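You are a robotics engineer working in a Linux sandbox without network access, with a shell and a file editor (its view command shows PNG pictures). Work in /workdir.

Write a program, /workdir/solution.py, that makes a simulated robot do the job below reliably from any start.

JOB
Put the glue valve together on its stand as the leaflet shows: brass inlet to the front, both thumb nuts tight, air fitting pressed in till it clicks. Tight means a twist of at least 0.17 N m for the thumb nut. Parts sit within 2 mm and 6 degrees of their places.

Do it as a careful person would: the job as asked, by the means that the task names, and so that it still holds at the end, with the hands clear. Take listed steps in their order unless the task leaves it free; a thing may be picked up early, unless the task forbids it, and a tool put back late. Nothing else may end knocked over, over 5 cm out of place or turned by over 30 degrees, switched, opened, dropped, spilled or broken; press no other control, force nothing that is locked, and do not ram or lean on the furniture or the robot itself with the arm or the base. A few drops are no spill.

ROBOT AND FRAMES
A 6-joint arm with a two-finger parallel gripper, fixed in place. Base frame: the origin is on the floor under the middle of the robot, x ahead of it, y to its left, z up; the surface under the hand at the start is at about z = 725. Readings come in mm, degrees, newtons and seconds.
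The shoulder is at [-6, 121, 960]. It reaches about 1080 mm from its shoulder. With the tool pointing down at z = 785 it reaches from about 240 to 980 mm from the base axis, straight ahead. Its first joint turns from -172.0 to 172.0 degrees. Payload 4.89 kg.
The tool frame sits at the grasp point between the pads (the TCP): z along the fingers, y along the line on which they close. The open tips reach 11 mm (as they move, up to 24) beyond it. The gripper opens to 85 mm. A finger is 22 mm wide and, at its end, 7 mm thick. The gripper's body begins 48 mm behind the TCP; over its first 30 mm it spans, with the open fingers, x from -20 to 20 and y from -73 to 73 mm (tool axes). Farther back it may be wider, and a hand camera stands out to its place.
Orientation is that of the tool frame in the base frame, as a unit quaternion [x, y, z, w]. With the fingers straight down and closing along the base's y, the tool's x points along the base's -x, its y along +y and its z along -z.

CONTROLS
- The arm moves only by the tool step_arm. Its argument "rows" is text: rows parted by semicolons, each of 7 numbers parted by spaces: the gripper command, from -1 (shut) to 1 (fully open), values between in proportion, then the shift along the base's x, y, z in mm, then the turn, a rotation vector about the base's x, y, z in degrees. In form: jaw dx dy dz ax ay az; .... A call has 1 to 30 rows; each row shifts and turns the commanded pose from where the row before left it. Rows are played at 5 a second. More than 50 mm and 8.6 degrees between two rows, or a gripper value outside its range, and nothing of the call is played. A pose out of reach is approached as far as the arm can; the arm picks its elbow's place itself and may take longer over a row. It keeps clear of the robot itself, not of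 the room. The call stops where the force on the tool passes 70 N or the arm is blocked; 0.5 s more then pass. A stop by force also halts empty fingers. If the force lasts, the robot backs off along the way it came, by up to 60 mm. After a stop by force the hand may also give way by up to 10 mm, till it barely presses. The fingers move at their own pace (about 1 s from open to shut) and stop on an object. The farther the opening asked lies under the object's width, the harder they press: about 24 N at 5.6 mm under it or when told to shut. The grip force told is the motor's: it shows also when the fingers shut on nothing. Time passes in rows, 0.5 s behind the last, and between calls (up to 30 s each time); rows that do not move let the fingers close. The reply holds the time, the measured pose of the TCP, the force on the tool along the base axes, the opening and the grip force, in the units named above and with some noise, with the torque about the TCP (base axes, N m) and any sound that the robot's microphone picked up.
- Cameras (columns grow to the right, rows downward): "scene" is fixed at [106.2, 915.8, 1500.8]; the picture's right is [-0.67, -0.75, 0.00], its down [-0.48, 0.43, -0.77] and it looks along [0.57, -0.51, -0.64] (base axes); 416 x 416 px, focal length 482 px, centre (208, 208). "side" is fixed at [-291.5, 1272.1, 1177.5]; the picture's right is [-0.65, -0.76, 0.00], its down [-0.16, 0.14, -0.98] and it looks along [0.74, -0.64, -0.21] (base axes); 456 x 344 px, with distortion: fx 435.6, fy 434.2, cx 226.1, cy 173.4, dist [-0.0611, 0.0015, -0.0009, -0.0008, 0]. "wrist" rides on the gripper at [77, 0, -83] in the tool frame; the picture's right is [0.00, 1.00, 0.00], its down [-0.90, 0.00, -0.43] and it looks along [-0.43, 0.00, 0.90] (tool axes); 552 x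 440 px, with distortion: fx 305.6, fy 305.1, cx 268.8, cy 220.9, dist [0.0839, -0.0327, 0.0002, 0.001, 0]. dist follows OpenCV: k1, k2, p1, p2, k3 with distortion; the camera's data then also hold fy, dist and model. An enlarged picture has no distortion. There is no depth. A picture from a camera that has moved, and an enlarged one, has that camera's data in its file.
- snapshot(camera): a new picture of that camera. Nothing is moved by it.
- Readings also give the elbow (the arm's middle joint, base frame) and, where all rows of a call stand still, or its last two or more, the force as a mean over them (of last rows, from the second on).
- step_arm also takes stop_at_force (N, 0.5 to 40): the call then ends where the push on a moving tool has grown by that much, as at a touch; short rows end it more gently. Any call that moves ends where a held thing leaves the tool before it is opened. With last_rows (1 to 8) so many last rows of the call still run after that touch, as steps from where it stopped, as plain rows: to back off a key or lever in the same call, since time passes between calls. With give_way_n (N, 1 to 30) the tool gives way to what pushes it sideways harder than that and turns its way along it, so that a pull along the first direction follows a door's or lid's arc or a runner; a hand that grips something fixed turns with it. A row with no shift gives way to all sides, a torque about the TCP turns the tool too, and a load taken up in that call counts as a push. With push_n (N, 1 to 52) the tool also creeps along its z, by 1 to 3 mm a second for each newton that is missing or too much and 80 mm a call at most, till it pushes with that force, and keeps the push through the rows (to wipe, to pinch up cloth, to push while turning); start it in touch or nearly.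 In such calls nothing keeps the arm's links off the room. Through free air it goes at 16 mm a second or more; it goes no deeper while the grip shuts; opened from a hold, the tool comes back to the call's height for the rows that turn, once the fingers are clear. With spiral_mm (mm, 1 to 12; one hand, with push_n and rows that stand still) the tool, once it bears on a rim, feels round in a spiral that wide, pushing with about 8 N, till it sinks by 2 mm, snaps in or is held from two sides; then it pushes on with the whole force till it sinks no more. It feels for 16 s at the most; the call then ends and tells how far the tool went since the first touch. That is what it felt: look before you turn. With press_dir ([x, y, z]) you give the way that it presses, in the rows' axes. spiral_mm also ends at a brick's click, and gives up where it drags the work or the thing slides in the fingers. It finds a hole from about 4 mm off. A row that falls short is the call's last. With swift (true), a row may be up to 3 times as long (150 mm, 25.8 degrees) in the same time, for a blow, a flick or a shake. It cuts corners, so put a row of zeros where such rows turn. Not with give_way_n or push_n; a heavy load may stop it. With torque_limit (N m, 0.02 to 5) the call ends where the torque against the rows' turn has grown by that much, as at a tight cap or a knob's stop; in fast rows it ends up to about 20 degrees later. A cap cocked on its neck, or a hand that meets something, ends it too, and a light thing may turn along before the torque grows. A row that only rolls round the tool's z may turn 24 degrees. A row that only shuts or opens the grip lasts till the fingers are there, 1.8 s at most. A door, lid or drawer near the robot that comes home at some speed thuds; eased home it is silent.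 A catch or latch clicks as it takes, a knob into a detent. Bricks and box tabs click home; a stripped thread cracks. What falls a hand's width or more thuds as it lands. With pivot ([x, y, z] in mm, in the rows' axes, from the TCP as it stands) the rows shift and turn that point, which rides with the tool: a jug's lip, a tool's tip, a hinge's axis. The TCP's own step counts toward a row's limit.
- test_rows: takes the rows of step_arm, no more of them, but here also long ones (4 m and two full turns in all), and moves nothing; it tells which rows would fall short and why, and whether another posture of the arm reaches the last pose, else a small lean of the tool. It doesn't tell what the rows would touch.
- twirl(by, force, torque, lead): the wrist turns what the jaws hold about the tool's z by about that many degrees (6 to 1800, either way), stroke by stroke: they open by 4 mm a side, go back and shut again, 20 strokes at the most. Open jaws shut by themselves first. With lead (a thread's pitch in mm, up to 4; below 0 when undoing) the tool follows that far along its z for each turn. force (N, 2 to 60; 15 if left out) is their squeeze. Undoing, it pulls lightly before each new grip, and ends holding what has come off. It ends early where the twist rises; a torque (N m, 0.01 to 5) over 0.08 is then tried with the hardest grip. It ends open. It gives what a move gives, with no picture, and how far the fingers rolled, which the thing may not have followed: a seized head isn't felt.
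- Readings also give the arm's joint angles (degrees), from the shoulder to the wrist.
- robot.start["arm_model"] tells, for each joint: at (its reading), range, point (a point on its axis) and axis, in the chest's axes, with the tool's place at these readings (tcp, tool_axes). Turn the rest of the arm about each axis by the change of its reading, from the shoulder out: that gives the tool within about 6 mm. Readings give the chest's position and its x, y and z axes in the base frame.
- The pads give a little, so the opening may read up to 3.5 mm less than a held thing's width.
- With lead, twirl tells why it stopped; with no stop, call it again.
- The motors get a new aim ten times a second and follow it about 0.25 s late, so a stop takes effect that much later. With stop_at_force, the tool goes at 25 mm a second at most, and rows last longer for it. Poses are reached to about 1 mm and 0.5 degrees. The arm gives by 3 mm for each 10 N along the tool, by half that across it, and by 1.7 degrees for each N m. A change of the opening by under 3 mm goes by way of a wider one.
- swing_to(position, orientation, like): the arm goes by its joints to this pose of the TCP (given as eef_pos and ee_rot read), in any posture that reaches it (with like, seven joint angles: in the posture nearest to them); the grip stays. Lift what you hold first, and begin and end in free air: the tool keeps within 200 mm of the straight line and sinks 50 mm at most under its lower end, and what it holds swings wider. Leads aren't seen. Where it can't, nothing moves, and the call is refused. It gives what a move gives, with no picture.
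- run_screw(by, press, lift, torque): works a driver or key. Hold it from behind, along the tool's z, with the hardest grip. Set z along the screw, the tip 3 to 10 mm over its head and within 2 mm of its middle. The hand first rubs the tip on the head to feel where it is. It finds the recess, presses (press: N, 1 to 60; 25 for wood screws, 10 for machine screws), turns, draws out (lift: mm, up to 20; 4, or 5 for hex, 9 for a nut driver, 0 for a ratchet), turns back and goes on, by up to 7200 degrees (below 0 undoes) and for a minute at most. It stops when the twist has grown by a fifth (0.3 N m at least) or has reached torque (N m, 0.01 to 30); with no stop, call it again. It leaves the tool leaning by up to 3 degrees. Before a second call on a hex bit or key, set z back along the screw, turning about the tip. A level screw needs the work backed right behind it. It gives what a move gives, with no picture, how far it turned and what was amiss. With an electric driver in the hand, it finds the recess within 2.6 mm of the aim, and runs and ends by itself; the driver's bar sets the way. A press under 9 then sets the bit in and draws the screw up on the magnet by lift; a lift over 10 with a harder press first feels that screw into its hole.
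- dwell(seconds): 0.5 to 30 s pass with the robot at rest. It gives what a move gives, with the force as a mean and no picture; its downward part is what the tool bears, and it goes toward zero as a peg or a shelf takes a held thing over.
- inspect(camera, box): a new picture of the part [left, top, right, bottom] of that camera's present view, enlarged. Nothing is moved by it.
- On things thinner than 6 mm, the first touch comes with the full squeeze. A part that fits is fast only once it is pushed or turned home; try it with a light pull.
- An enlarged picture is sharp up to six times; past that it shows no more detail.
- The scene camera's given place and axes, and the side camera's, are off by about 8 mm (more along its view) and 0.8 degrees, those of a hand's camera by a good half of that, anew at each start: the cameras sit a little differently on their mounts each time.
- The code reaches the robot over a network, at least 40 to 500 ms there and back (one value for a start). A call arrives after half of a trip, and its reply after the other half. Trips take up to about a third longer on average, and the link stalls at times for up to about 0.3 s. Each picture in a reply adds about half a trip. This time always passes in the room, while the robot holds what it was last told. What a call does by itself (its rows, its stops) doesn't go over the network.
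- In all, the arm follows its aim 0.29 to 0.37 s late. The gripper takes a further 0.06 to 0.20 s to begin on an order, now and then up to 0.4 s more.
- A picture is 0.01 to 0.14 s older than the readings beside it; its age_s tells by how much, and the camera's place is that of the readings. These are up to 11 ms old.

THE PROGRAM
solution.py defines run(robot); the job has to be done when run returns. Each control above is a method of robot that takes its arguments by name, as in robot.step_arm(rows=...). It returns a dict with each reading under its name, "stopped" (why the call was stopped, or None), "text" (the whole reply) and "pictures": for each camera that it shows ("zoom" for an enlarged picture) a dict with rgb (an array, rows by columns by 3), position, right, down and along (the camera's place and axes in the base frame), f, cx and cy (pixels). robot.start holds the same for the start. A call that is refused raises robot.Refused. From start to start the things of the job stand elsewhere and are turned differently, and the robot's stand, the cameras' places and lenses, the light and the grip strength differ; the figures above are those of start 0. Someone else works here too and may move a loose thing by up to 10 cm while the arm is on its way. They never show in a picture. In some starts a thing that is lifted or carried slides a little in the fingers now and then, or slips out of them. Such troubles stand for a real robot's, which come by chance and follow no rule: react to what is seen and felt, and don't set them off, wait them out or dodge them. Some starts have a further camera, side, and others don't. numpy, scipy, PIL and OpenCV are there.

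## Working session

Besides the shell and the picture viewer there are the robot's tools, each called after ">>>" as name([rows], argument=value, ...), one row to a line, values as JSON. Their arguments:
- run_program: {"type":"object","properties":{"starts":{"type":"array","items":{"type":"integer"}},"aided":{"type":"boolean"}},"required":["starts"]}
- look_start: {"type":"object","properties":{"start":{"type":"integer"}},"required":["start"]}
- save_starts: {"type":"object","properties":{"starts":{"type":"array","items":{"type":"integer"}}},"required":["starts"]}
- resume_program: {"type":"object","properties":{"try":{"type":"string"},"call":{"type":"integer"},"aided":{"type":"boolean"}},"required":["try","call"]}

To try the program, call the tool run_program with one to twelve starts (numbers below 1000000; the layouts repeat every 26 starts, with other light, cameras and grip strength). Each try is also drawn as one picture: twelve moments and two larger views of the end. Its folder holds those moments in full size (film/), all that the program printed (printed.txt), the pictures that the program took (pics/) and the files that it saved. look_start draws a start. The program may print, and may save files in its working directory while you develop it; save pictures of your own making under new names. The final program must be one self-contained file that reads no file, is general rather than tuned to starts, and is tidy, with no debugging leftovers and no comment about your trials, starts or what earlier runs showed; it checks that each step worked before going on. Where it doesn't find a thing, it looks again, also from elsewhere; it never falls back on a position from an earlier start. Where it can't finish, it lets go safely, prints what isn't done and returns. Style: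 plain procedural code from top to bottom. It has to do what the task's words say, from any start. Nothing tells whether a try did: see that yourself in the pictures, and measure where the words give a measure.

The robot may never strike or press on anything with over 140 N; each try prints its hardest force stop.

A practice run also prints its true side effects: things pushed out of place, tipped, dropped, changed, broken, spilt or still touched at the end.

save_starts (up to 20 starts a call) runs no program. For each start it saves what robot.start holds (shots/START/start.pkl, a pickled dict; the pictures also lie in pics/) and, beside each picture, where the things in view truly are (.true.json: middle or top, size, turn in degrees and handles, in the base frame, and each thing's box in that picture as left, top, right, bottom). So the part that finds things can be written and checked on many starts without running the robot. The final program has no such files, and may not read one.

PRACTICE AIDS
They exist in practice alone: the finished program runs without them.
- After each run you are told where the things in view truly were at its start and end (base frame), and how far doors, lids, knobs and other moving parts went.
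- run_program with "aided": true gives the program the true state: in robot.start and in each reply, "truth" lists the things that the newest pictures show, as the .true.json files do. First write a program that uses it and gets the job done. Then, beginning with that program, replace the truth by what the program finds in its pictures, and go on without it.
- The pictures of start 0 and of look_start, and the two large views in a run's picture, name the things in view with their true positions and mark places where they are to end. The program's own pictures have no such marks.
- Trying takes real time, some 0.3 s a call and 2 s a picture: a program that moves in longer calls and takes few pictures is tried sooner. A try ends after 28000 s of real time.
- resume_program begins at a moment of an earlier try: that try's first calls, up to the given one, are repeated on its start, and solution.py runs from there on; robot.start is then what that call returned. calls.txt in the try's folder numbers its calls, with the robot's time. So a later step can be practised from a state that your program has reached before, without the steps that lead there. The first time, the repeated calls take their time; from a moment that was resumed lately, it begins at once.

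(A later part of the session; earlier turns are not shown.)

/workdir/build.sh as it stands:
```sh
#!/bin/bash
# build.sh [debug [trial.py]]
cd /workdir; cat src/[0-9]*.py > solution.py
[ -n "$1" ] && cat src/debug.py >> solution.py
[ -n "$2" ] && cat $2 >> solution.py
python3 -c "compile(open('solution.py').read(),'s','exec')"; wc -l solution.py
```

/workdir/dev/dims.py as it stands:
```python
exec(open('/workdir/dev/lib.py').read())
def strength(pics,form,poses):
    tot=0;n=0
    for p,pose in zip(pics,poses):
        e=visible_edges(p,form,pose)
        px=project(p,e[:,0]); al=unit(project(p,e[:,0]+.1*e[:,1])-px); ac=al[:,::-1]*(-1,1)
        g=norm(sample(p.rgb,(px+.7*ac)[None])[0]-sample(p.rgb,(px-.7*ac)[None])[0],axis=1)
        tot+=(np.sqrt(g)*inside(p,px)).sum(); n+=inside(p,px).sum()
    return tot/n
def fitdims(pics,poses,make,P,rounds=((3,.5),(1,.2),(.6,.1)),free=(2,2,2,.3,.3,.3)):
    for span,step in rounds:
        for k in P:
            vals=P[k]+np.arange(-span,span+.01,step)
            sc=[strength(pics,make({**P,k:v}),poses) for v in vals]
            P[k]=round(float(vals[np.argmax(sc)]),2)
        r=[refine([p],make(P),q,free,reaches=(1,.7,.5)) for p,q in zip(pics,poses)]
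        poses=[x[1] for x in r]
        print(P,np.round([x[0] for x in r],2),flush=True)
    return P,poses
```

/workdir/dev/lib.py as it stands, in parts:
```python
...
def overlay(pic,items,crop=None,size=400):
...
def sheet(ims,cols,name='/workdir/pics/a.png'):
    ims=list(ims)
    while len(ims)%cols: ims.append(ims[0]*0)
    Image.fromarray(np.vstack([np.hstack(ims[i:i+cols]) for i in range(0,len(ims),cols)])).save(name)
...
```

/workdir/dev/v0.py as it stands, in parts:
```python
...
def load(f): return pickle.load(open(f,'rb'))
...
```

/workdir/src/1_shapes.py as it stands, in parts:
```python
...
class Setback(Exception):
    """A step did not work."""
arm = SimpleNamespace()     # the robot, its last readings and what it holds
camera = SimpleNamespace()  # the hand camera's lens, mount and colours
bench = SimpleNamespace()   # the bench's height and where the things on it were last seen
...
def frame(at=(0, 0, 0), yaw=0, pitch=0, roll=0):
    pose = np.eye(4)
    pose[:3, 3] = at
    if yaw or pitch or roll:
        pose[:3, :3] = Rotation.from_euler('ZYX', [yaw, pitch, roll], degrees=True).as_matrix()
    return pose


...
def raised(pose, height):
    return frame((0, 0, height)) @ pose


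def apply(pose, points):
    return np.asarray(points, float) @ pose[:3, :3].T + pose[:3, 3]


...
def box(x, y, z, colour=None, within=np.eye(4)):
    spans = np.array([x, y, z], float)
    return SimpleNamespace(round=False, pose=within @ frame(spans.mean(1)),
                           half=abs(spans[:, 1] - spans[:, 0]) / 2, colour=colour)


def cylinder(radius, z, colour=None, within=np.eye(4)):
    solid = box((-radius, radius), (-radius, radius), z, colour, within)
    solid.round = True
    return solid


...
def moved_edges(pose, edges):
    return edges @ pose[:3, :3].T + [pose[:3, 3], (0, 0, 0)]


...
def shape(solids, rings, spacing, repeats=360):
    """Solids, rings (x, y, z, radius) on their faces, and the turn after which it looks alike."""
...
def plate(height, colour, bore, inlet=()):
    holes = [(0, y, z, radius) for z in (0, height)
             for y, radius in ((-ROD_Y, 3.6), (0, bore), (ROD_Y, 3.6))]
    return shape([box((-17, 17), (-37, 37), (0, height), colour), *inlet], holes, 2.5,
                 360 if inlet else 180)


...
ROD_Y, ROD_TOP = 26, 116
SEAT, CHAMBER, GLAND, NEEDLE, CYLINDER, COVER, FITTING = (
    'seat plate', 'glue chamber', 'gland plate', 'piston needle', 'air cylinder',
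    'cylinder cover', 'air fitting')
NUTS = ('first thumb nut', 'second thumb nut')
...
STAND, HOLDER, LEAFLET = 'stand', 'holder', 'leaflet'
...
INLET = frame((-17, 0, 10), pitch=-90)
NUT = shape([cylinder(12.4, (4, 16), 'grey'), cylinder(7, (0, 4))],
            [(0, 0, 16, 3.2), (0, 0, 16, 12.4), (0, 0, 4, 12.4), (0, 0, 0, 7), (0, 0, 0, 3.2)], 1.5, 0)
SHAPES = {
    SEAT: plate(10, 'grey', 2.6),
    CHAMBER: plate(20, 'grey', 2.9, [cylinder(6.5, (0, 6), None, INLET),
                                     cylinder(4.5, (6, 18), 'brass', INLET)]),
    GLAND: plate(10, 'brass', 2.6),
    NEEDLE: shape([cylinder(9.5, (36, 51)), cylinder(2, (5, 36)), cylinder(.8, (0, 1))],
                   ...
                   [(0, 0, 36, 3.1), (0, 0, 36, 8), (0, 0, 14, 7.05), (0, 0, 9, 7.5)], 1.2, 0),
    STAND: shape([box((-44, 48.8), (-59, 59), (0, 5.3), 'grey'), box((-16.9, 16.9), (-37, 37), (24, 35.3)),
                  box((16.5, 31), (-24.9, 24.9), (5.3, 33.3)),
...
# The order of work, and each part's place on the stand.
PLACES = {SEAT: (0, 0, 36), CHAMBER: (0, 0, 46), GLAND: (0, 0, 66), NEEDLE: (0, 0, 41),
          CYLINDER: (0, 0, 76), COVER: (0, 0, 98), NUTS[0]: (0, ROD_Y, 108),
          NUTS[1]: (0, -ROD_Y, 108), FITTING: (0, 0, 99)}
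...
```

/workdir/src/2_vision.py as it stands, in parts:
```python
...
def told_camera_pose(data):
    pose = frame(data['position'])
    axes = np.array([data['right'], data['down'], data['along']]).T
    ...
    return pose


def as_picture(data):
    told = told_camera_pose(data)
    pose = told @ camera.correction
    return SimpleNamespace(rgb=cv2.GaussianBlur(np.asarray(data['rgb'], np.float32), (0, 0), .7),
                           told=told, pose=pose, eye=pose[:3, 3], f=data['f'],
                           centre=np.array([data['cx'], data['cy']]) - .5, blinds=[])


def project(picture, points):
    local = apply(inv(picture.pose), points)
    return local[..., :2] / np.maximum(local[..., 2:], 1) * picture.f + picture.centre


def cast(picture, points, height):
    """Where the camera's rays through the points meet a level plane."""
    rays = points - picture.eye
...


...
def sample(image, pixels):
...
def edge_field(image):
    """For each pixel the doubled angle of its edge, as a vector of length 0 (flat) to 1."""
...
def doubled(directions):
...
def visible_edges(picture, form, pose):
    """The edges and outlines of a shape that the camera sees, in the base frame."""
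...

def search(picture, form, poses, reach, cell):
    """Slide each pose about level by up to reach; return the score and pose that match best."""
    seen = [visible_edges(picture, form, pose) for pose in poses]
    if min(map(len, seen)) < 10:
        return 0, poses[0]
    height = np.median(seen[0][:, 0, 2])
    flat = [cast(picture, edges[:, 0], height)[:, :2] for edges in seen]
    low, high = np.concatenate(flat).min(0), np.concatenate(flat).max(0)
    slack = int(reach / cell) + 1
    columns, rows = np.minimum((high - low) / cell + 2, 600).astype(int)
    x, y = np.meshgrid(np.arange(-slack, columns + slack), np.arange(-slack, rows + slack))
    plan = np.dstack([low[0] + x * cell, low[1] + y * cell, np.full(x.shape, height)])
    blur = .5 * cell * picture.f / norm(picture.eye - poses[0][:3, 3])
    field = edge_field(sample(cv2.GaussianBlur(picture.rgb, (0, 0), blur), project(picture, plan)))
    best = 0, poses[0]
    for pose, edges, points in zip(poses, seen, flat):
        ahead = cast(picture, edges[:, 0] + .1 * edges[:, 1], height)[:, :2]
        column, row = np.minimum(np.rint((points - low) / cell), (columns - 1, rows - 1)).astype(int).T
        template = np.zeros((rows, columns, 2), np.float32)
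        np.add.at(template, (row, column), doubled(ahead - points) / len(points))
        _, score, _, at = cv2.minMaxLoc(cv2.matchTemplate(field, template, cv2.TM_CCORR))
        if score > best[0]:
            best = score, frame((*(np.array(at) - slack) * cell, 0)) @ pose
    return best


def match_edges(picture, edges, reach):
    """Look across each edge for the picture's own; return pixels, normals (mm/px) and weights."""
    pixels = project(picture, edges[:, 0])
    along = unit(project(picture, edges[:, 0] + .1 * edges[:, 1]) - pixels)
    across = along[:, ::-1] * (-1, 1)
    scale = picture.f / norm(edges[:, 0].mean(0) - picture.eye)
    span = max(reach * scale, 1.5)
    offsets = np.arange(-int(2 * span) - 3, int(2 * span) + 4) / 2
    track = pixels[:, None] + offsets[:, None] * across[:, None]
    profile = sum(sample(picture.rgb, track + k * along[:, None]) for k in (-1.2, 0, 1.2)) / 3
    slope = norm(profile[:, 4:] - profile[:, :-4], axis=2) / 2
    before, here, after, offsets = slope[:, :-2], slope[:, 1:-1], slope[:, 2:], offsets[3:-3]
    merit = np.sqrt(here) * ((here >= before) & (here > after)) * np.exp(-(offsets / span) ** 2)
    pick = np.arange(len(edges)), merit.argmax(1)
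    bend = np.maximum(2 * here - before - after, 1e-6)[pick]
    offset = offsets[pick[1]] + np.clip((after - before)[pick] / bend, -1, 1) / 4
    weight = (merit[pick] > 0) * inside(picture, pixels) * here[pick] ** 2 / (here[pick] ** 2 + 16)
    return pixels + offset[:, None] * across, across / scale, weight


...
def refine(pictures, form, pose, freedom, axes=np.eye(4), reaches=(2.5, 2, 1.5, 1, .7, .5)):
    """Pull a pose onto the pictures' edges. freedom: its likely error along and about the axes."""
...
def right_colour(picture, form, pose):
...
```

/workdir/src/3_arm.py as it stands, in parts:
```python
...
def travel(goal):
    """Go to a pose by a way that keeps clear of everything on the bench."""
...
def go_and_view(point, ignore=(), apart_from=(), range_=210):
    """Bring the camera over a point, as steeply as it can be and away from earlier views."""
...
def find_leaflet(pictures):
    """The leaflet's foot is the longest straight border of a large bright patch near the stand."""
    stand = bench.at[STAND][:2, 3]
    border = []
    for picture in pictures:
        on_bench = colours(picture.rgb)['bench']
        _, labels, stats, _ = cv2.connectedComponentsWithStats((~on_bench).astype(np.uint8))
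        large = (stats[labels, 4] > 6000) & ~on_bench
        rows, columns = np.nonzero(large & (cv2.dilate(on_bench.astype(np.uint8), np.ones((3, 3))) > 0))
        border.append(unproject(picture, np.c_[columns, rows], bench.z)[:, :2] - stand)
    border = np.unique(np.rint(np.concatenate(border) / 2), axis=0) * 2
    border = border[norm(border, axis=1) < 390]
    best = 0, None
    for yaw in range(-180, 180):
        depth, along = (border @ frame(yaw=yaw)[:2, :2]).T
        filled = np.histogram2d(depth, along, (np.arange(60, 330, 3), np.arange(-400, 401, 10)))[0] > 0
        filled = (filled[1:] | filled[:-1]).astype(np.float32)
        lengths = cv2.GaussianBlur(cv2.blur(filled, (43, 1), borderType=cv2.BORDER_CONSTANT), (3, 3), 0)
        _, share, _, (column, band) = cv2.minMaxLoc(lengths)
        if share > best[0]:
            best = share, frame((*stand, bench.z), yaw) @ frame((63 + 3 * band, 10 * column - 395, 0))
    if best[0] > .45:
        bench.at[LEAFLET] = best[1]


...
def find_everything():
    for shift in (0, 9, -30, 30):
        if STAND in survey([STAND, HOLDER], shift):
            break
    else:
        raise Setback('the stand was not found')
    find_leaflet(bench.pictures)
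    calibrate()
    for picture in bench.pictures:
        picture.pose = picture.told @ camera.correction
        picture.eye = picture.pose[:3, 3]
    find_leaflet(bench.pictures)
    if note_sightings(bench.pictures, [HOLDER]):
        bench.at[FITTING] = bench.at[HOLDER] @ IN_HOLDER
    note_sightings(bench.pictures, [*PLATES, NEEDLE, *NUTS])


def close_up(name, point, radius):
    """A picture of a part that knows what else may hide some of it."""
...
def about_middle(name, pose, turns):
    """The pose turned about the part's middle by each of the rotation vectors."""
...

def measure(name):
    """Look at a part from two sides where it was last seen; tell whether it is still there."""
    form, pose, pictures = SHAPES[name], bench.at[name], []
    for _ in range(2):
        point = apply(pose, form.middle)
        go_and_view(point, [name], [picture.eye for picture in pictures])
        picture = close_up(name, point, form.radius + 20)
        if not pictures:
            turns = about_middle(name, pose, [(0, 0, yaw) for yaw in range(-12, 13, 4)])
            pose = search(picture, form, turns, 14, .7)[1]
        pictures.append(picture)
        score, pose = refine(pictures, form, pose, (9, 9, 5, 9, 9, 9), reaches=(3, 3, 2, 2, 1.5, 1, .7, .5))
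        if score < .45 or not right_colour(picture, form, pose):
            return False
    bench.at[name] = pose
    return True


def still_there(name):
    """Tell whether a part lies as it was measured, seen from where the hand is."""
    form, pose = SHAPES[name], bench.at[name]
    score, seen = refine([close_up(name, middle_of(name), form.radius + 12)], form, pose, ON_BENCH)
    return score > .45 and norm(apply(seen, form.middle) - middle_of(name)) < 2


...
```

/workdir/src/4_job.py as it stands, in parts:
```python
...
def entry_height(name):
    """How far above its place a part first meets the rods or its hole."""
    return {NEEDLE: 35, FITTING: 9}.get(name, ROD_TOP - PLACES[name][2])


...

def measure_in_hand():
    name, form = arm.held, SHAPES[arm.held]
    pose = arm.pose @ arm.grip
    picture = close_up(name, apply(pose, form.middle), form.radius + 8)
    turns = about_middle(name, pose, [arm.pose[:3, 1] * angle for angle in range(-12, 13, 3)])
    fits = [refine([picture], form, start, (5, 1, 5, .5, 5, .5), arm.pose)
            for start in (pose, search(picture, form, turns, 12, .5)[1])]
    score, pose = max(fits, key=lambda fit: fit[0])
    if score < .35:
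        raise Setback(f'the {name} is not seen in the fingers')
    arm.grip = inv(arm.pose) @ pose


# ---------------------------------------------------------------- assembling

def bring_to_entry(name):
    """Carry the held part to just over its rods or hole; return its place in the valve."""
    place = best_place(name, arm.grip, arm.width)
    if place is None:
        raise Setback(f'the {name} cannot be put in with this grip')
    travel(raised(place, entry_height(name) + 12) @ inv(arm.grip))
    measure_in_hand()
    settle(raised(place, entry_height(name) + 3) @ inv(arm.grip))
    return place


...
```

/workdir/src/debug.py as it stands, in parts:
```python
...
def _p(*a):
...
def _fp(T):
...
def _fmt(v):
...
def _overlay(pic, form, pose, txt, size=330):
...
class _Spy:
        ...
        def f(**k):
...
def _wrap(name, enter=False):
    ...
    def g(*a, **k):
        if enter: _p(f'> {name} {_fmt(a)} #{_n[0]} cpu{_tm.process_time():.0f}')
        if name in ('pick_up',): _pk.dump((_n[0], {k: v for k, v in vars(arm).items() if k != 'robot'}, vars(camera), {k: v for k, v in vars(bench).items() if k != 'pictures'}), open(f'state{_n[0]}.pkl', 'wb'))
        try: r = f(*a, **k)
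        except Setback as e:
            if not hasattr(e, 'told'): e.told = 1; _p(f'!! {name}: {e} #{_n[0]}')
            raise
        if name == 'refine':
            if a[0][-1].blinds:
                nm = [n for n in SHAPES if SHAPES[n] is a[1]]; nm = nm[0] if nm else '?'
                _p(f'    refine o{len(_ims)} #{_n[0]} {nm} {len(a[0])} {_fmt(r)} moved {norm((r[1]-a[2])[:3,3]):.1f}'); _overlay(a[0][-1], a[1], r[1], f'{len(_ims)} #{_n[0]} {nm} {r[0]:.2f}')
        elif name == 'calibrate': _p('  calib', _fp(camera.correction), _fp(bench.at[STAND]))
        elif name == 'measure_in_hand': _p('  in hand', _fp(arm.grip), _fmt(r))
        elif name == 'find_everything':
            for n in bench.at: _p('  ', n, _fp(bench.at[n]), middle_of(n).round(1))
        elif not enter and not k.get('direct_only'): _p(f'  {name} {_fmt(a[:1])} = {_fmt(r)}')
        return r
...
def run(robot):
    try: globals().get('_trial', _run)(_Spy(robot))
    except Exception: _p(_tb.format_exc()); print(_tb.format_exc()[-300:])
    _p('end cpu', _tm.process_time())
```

View /workdir/pics/a.png

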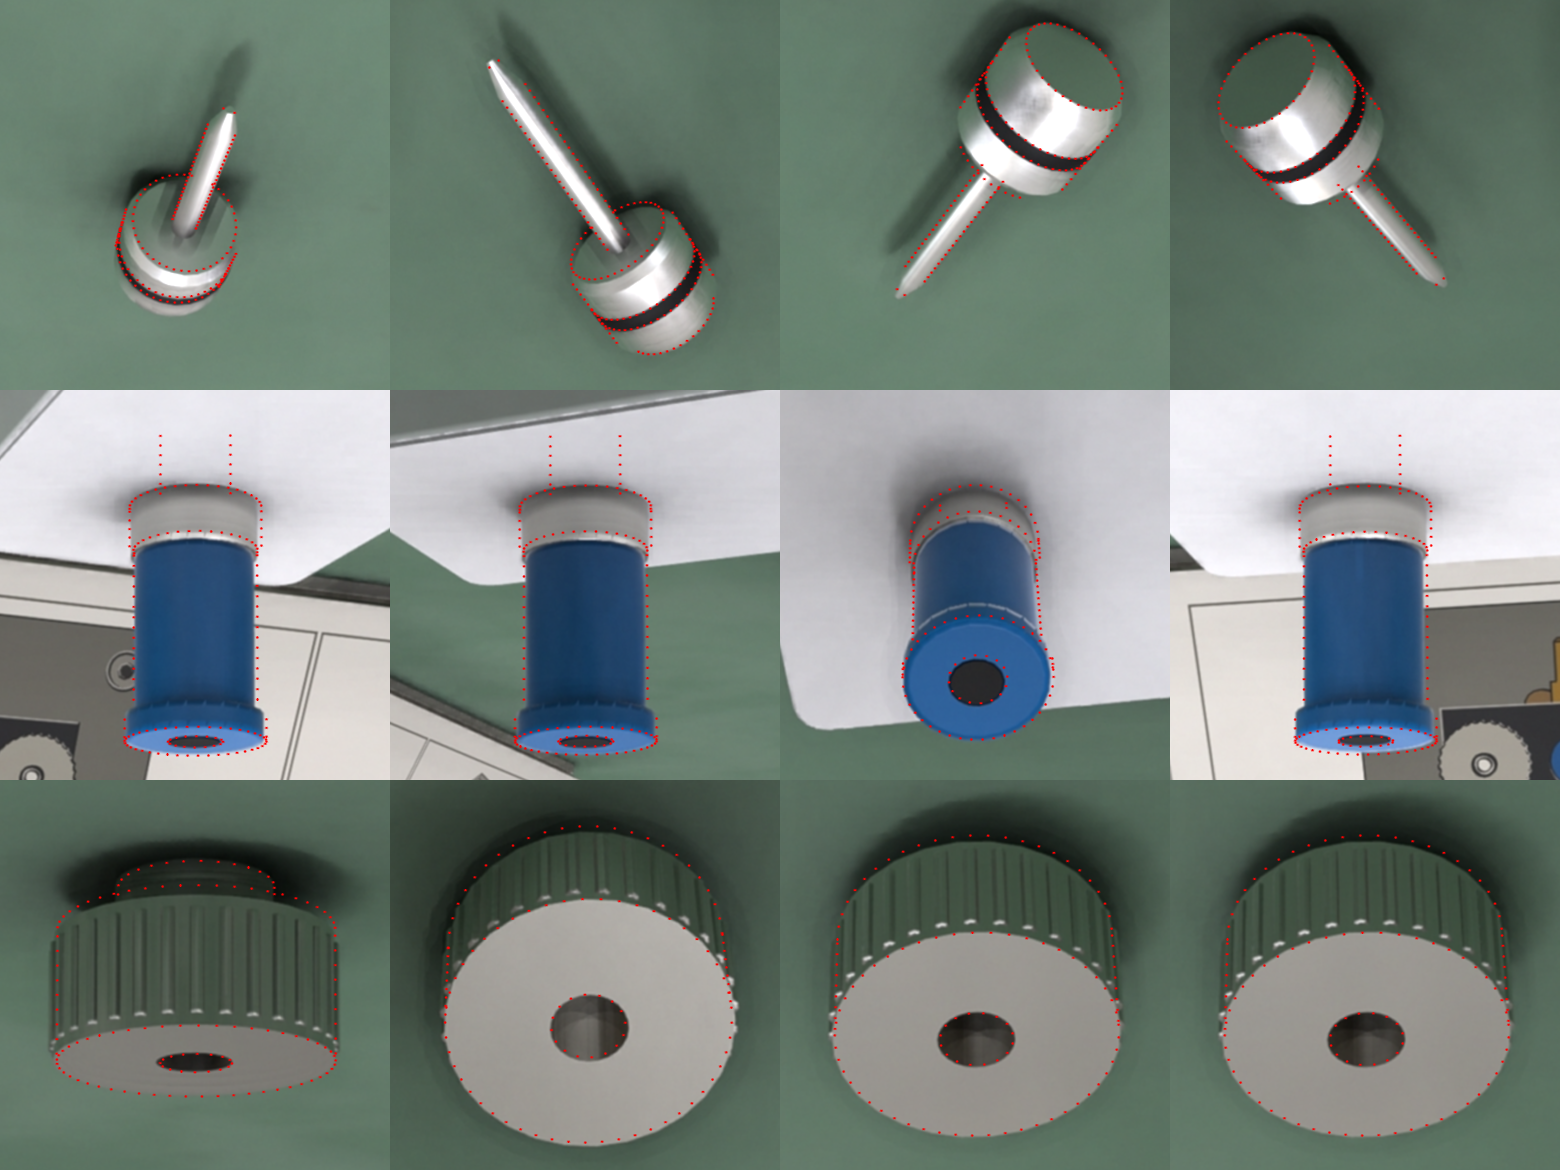

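```bash
cd /workdir && cat > dev/d2.py <<'E'
exec(open('/workdir/dev/dims.py').read())
D=pickle.load(open('runs/013_start5/ps.pkl','rb'))
ims=[]
N=lambda P:SimpleNamespace(**P)
def needle(P):
    P=N(P); return shape([cylinder(P.r,(P.z0+1.6,P.z1-1.6)),cylinder(P.rs,(P.c,P.z0)),cylinder(P.rb-.1,(P.z0,P.z1))],[(0,0,P.z0,P.rb),(0,0,P.o0,P.r+.05),(0,0,P.o1,P.r+.05),(0,0,P.z1,P.rt),(0,0,0,P.tip)],1.2,0)
def fitting(P):
    P=N(P); return shape([cylinder(P.r,(P.z1,P.z2),'blue'),cylinder(P.rt,(P.z2,36)),cylinder(P.rc,(P.z0,P.z1))],[(0,0,36,P.h),(0,0,36,P.rt),(0,0,P.z1,P.r+.05),(0,0,P.z0,P.rc)],1.2,0)
def nut(P):
    P=N(P); return shape([cylinder(P.r,(P.z,16),'grey'),cylinder(P.rh,(0,P.z))],[(0,0,16,P.h),(0,0,16,P.r),(0,0,P.z,P.r),(0,0,0,P.rh)],1.5,0)
def pl(P):
    P=N(P); return shape([box((-P.x,P.x),(-P.y,P.y),(0,P.z))],[(0,y,P.z,r) for y,r in ((-P.hy,P.h),(0,P.b),(P.hy,P.h))],2)
def holder(P):
    P=N(P); return shape([box((-P.x,P.x),(-P.y,P.y),(0,P.z))],[(-P.hx,0,P.z,P.h)],2)
J={NEEDLE:(needle,dict(r=9.5,rs=2,z0=35.5,z1=53.5,o0=43.3,o1=45.7,rb=8,rt=8,c=5,tip=.6)),FITTING:(fitting,dict(r=6.8,rt=8,rc=7.5,z0=9,z1=14.5,z2=33,h=3)),NUTS[1]:(nut,dict(r=12.5,z=5,rh=7,h=3.3)),
 CYLINDER:(pl,dict(x=17,y=37,z=22,hy=26,h=3.6,b=10.1)),COVER:(pl,dict(x=17,y=37,z=10,hy=26,h=3.6,b=4.3)),HOLDER:(holder,dict(x=55,y=25,z=40,hx=30,h=2.8))}
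for name,(mk,P) in J.items():
    ps,T=D[name]; ps=ps[:7]
    for p in ps: p.rgb=p.rgb.astype(np.float32); p.blinds=[]
    s,T=refine(ps,SHAPES[name],T,(9,9,3,.1,.1,9))
    poses=[refine([p],mk(P),T,(1,1,1,.1,.1,.3))[1] for p in ps]
    print(name)
    P,poses=fitdims(ps,poses,mk,P,((.8,.2),(.5,.1),(.3,.1)),(.5,.5,.5,.1,.1,.3))
    SHAPES[name]=mk(P)
    ims+=[overlay(ps[i],[(name,poses[i],'')],(apply(T,SHAPES[name].middle),SHAPES[name].radius+3),390) for i in (1,4)]
sheet(ims,4)
E
python3 dev/d2.py
```

```text
piston needle
{'r': 9.5, 'rs': 2.0, 'z0': 36.3, 'z1': 53.5, 'o0': 43.1, 'o1': 45.9, 'rb': 8.2, 'rt': 7.8, 'c': 4.6, 'tip': 0.4} [0.81 0.8  0.76 0.77 0.74 0.73 0.81]
{'r': 9.5, 'rs': 2.0, 'z0': 36.4, 'z1': 53.5, 'o0': 43.1, 'o1': 45.8, 'rb': 8.2, 'rt': 7.8, 'c': 4.6, 'tip': 0.4} [0.8  0.8  0.78 0.78 0.74 0.73 0.82]
{'r': 9.5, 'rs': 2.0, 'z0': 36.4, 'z1': 53.5, 'o0': 43.1, 'o1': 45.8, 'rb': 8.2, 'rt': 7.8, 'c': 4.6, 'tip': 0.4} [0.8  0.8  0.78 0.78 0.74 0.73 0.82]
air fitting
{'r': 6.8, 'rt': 7.8, 'rc': 7.3, 'z0': 8.6, 'z1': 14.7, 'z2': 33.0, 'h': 3.0} [0.88 0.87 0.87 0.75 0.81 0.88 0.87]
{'r': 6.8, 'rt': 7.8, 'rc': 7.3, 'z0': 8.6, 'z1': 14.7, 'z2': 32.8, 'h': 3.0} [0.88 0.87 0.88 0.75 0.81 0.88 0.87]
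{'r': 6.8, 'rt': 7.8, 'rc': 7.3, 'z0': 8.6, 'z1': 14.7, 'z2': 32.8, 'h': 3.0} [0.88 0.87 0.88 0.76 0.82 0.88 0.87]
second thumb nut
{'r': 12.5, 'z': 5.0, 'rh': 7.0, 'h': 3.3} [0.76 0.82 0.77 0.86 0.75]
{'r': 12.5, 'z': 5.0, 'rh': 7.1, 'h': 3.4} [0.77 0.82 0.77 0.86 0.75]
{'r': 12.5, 'z': 5.0, 'rh': 7.1, 'h': 3.4} [0.77 0.82 0.77 0.86 0.75]
air cylinder
{'x': 17.0, 'y': 37.0, 'z': 22.0, 'hy': 26.2, 'h': 3.6, 'b': 10.3} [0.88 0.88 0.93 0.83 0.91 0.89 0.92]
{'x': 17.0, 'y': 37.0, 'z': 22.0, 'hy': 26.1, 'h': 3.5, 'b': 10.3} [0.88 0.88 0.93 0.83 0.91 0.89 0.92]
{'x': 17.0, 'y': 37.0, 'z': 22.0, 'hy': 26.1, 'h': 3.5, 'b': 10.3} [0.88 0.88 0.93 0.83 0.91 0.89 0.92]
cylinder cover
{'x': 17.0, 'y': 37.0, 'z': 10.0, 'hy': 26.2, 'h': 3.4, 'b': 4.3} [0.93 0.92 0.87 0.77 0.92 0.9  0.94]
{'x': 17.0, 'y': 37.0, 'z': 10.0, 'hy': 26.2, 'h': 3.5, 'b': 4.3} [0.93 0.92 0.88 0.77 0.92 0.9  0.94]
{'x': 17.0, 'y': 37.0, 'z': 10.0, 'hy': 26.2, 'h': 3.5, 'b': 4.3} [0.93 0.92 0.88 0.77 0.92 0.9  0.94]
holder
{'x': 55.0, 'y': 25.0, 'z': 40.0, 'hx': 30.0, 'h': 3.0} [0.68 0.69 0.68 0.76 0.68 0.79 0.73]
{'x': 55.0, 'y': 25.0, 'z': 40.0, 'hx': 30.1, 'h': 3.0} [0.68 0.69 0.68 0.76 0.68 0.79 0.73]
{'x': 55.0, 'y': 25.0, 'z': 40.0, 'hx': 30.1, 'h': 3.0} [0.68 0.69 0.68 0.76 0.68 0.79 0.73]
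```

View /workdir/pics/a.png

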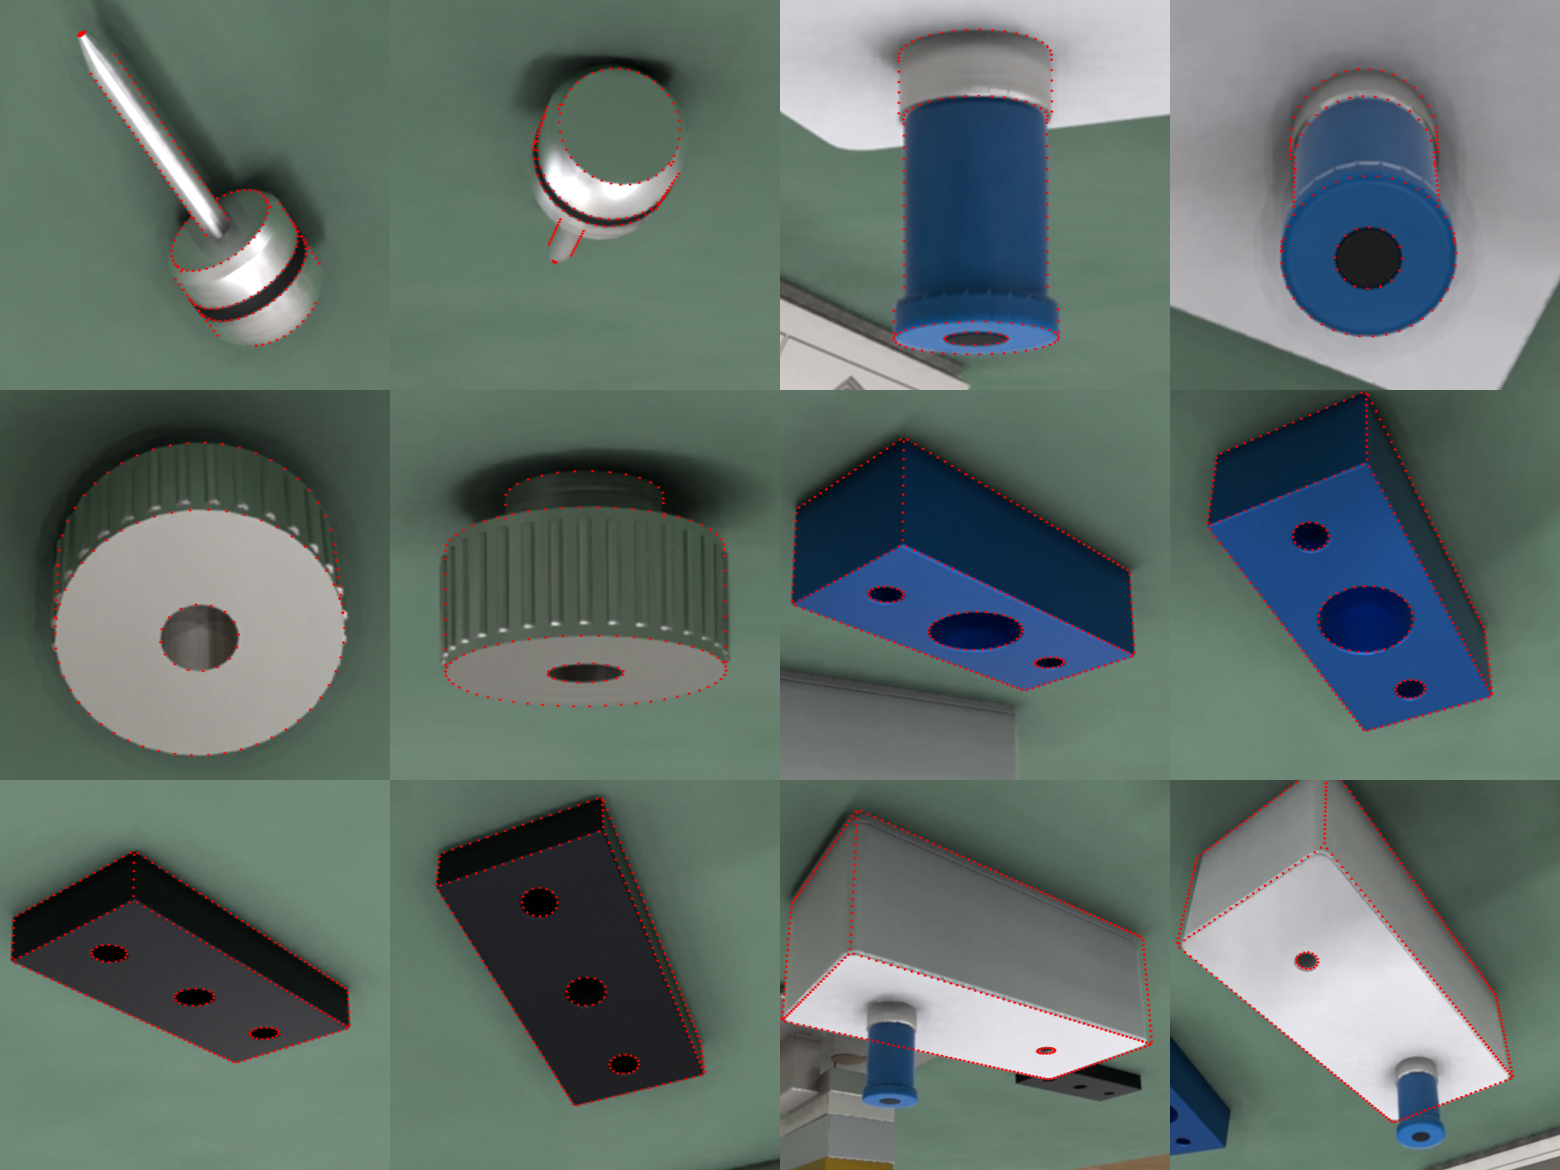

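```bash
cd /workdir && python3 - <<'E'
p='src/1_shapes.py'; s=open(p).read()
a=s.index("NUT = shape("); b=s.index("    STAND: shape(")
s=s[:a]+'''NUT = shape([cylinder(12.5, (5, 16), 'grey'), cylinder(7, (0, 5))],
            [(0, 0, 16, 3.4), (0, 0, 16, 12.5), (0, 0, 5, 12.5), (0, 0, 0, 7), (0, 0, 0, 3.4)], 1.5, 0)
SHAPES = {
    SEAT: plate(10, 'grey', 2.6),
    CHAMBER: plate(20, 'grey', 2.7, [cylinder(6, (0, 5), None, INLET),
                                     cylinder(4.5, (5, 16.5), 'brass', INLET)]),
    GLAND: plate(10, 'brass', 2.6),
    NEEDLE: shape([cylinder(9.5, (37.5, 51.5)), cylinder(2, (4.5, 36)), cylinder(7.8, (36, 53)),
                   cylinder(.7, (0, 1))],
                  [(0, 0, 36, 8.2), (0, 0, 42.7, 9.55), (0, 0, 45.4, 9.55), (0, 0, 53, 7.8)], 1.2, 0),
    CYLINDER: plate(22, 'blue', 10.3),
    COVER: plate(10, 'black', 4.3),
    NUTS[0]: NUT,
    NUTS[1]: NUT,
    FITTING: shape([cylinder(6.8, (14.7, 32.8), 'blue'), cylinder(7.8, (32.8, 36)),
                    cylinder(7.3, (8.6, 14.7)), cylinder(4, (0, 8.6))],
                   [(0, 0, 36, 3), (0, 0, 36, 7.8), (0, 0, 14.7, 6.85), (0, 0, 8.6, 7.3)], 1.2, 0),
'''+s[b:]
s=s.replace("((-ROD_Y, 3.6), (0, bore), (ROD_Y, 3.6))","((-ROD_Y, 3.55), (0, bore), (ROD_Y, 3.55))").replace("NEEDLE: (0, 0, 41)","NEEDLE: (0, 0, 40)")
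open(p,'w').write(s)

p='src/2_vision.py'; s=open(p).read()
a=s.index("def search("); b=s.index("def match_edges")
s=s[:a]+'''def search(picture, form, poses, reach, cell, plane=np.eye(4)):
    """Slide each pose in a plane by up to reach; return the score and pose that match best."""
    seen = [moved_edges(inv(plane), visible_edges(picture, form, pose)) for pose in poses]
    if min(map(len, seen)) < 10:
        return 0, poses[0]
    blur = .5 * cell * picture.f / norm(picture.eye - poses[0][:3, 3])
    picture = aimed(picture, inv(plane) @ picture.pose)
    height = np.median(seen[0][:, 0, 2])
    flat = [cast(picture, edges[:, 0], height)[:, :2] for edges in seen]
    low, high = np.concatenate(flat).min(0), np.concatenate(flat).max(0)
    slack = int(reach / cell) + 1
    columns, rows = np.minimum((high - low) / cell + 2, 600).astype(int)
    x, y = np.meshgrid(np.arange(-slack, columns + slack), np.arange(-slack, rows + slack))
    plan = np.dstack([low[0] + x * cell, low[1] + y * cell, np.full(x.shape, height)])
    field = edge_field(sample(cv2.GaussianBlur(picture.rgb, (0, 0), blur), project(picture, plan)))
    best = 0, poses[0]
    for pose, edges, points in zip(poses, seen, flat):
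        ahead = cast(picture, edges[:, 0] + .1 * edges[:, 1], height)[:, :2]
        column, row = np.minimum(np.rint((points - low) / cell), (columns - 1, rows - 1)).astype(int).T
        template = np.zeros((rows, columns, 2), np.float32)
        np.add.at(template, (row, column), doubled(ahead - points) / len(points))
        _, score, _, at = cv2.minMaxLoc(cv2.matchTemplate(field, template, cv2.TM_CCORR))
        if score > best[0]:
            best = score, frame(plane[:3, :2] @ (np.array(at) - slack) * cell) @ pose
    return best


'''+s[b:]
a=s.index("def as_picture("); b=s.index("def project")
s=s[:a]+'''def aimed(picture, pose):
    """The picture as taken from this camera pose."""
    return SimpleNamespace(**{**vars(picture), 'pose': pose, 'eye': pose[:3, 3]})


def as_picture(data):
    picture = SimpleNamespace(rgb=cv2.GaussianBlur(np.asarray(data['rgb'], np.float32), (0, 0), .7),
                              told=told_camera_pose(data), f=data['f'],
                              centre=np.array([data['cx'], data['cy']]) - .5, blinds=[])
    return aimed(picture, picture.told @ camera.correction)


'''+s[b:]
open(p,'w').write(s)

p='src/3_arm.py'; s=open(p).read()
s=s.replace('''        for picture in pictures:
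            picture.pose = picture.told @ camera.correction
            picture.eye = picture.pose[:3, 3]
''','''        pictures[:] = [aimed(picture, picture.told @ camera.correction) for picture in pictures]
''')
s=s.replace('''    for picture in bench.pictures:
        picture.pose = picture.told @ camera.correction
        picture.eye = picture.pose[:3, 3]
''','''    bench.pictures = [aimed(picture, picture.told @ camera.correction) for picture in bench.pictures]
''')
a=s.index("def measure(name)"); b=s.index("def still_there")
s=s[:a]+'''def measure(name):
    """Look at a part from two sides where it was last seen; tell whether it is still there."""
    form, pose, pictures = SHAPES[name], bench.at[name], []
    for _ in range(2):
        point = apply(pose, form.middle)
        go_and_view(point, [name], [picture.eye for picture in pictures])
        picture = close_up(name, point, form.radius + 20)
        if not pictures:
            turns = about_middle(name, pose, [(0, 0, yaw) for yaw in range(-12, 13, 4)])
            start = search(picture, form, turns, 14, .7)[1]
        pictures.append(picture)
        level = refine(pictures, form, start, (9, 9, 3, .1, .1, 9))
        leaning = refine(pictures, form, start, (9, 9, 5, 9, 9, 9), reaches=(3, 3, 2, 2, 1.5, 1, .7, .5))
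        score, pose = leaning if leaning[0] > level[0] + .04 else level
        if score < .45 or not right_colour(picture, form, pose):
            return False
    bench.at[name] = pose
    return True


'''+s[b:]
open(p,'w').write(s)

p='src/4_job.py'; s=open(p).read()
a=s.index("def measure_in_hand"); b=s.index("# ---------------------------------------------------------------- assembling")
s=s[:a]+'''def measure_in_hand():
    name, form = arm.held, SHAPES[arm.held]
    pose = arm.pose @ arm.grip
    picture = close_up(name, apply(pose, form.middle), form.radius + 10)
    turns = about_middle(name, pose, [arm.pose[:3, 1] * angle for angle in (0, -6, 6, -14, 14)])
    starts = [pose] + [search(picture, form, [turn], 12, .5, picture.pose @ frame(pitch=180))[1] for turn in turns]
    score, pose = max((refine([picture], form, start, (5, 1, 5, .5, 5, .5), arm.pose) for start in starts),
                      key=lambda fit: fit[0])
    if score < .35:
        raise Setback(f'the {name} is not seen in the fingers')
    arm.grip = inv(arm.pose) @ pose
    return picture, score


'''+s[b:]
s=s.replace('''    travel(raised(place, entry_height(name) + 12) @ inv(arm.grip))
''','''    travel(raised(place, ROD_TOP + 12 - PLACES[name][2]) @ inv(arm.grip))
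''').replace("{NEEDLE: 35, FITTING: 9}","{NEEDLE: 36, FITTING: 9}")
open(p,'w').write(s)

p='src/debug.py'; s=open(p).read()
s=s.replace("            if a[0][-1].blinds:\n","            if a[0][-1].blinds and _tb.extract_stack()[-2].name not in ('<genexpr>', 'measure_in_hand', 'sightings'):\n")
s=s.replace("elif name == 'measure_in_hand': _p('  in hand', _fp(arm.grip), _fmt(r))","elif name == 'measure_in_hand': _p(f'  in hand o{len(_ims)}', _fp(arm.grip), 'was', _fp(g0), _fmt(r[1])); _overlay(r[0], SHAPES[arm.held], arm.pose @ arm.grip, f'{len(_ims)} #{_n[0]} hand {r[1]:.2f}')")
s=s.replace("        try: r = f(*a, **k)\n","        g0 = getattr(arm, 'grip', None)\n        try: r = f(*a, **k)\n")
s=s.replace("print(_tb.format_exc()[-300:])","print(_tb.format_exc()[-100:])")
open(p,'w').write(s)
E
cat > lg.sh <<'E'
#!/bin/bash
# lg.sh RUN 'from-pattern' [n]
sed -n "/$2/,\$p" /workdir/runs/$1/log.txt | grep -v '^  File\|^    [~a-z( ]*[~^]' | sed 's/mean force/mf/; s/step_ //; s/stop_at_force/saf/; s/, /,/g; s/  */ /g' | cut -c1-${W:-230} | head -${3:-60}
E
chmod +x lg.sh; ./build.sh debug
```

```text
1203 solution.py
```

>>> run_program(starts=[5], aided=true)

```text
start 5: the program ran to its end; ended at 868 s after 302 calls; force stops 0; side effects: none; picture: runs/014_start5/film.png
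truly, at the start (base frame, mm): seat plate middle [766.0, 567.0, 730.0], turned -140.0 degrees; glue chamber middle [464.0, 695.0, 735.0], turned -141.0 degrees; gland plate middle [631.0, 530.0, 730.0], turned -59.0 degrees; air cylinder middle [742.0, 179.0, 736.0], turned -20.0 degrees; cylinder cover middle [580.0, 397.0, 730.0], turned -1.0 degrees; piston needle middle [502.0, 167.0, 734.0], turned -157.0 degrees; thumb nut middle [587.0, 757.0, 733.0], turned -84.0 degrees; thumb nut middle [729.0, 664.0, 733.0], turned 44.0 degrees; air fitting middle [760.0, 300.0, 774.0], turned 0.0 degrees
truly, at the end (base frame, mm): seat plate middle [720.0, 440.0, 766.0], turned -90.0 degrees; glue chamber middle [711.0, 441.0, 781.0], turned -91.0 degrees; gland plate middle [720.0, 441.0, 796.0], turned -91.0 degrees; air cylinder middle [719.0, 439.0, 812.0], turned 90.0 degrees; cylinder cover middle [719.0, 440.0, 828.0], turned 90.0 degrees; piston needle middle [719.0, 440.0, 791.0], turned -169.0 degrees; thumb nut middle [720.0, 466.0, 841.0], turned -117.0 degrees; thumb nut middle [720.0, 414.0, 841.0], turned 2.0 degrees; air fitting middle [719.0, 440.0, 842.0], turned 77.0 degrees; leaflet middle [989.0, 440.0, 858.0], turned -90.0 degrees
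the first thumb nut left the fingers
, line 588, in glide
    raise Setback('the arm fell short')
<run_path>.Setback: the arm fell short
```

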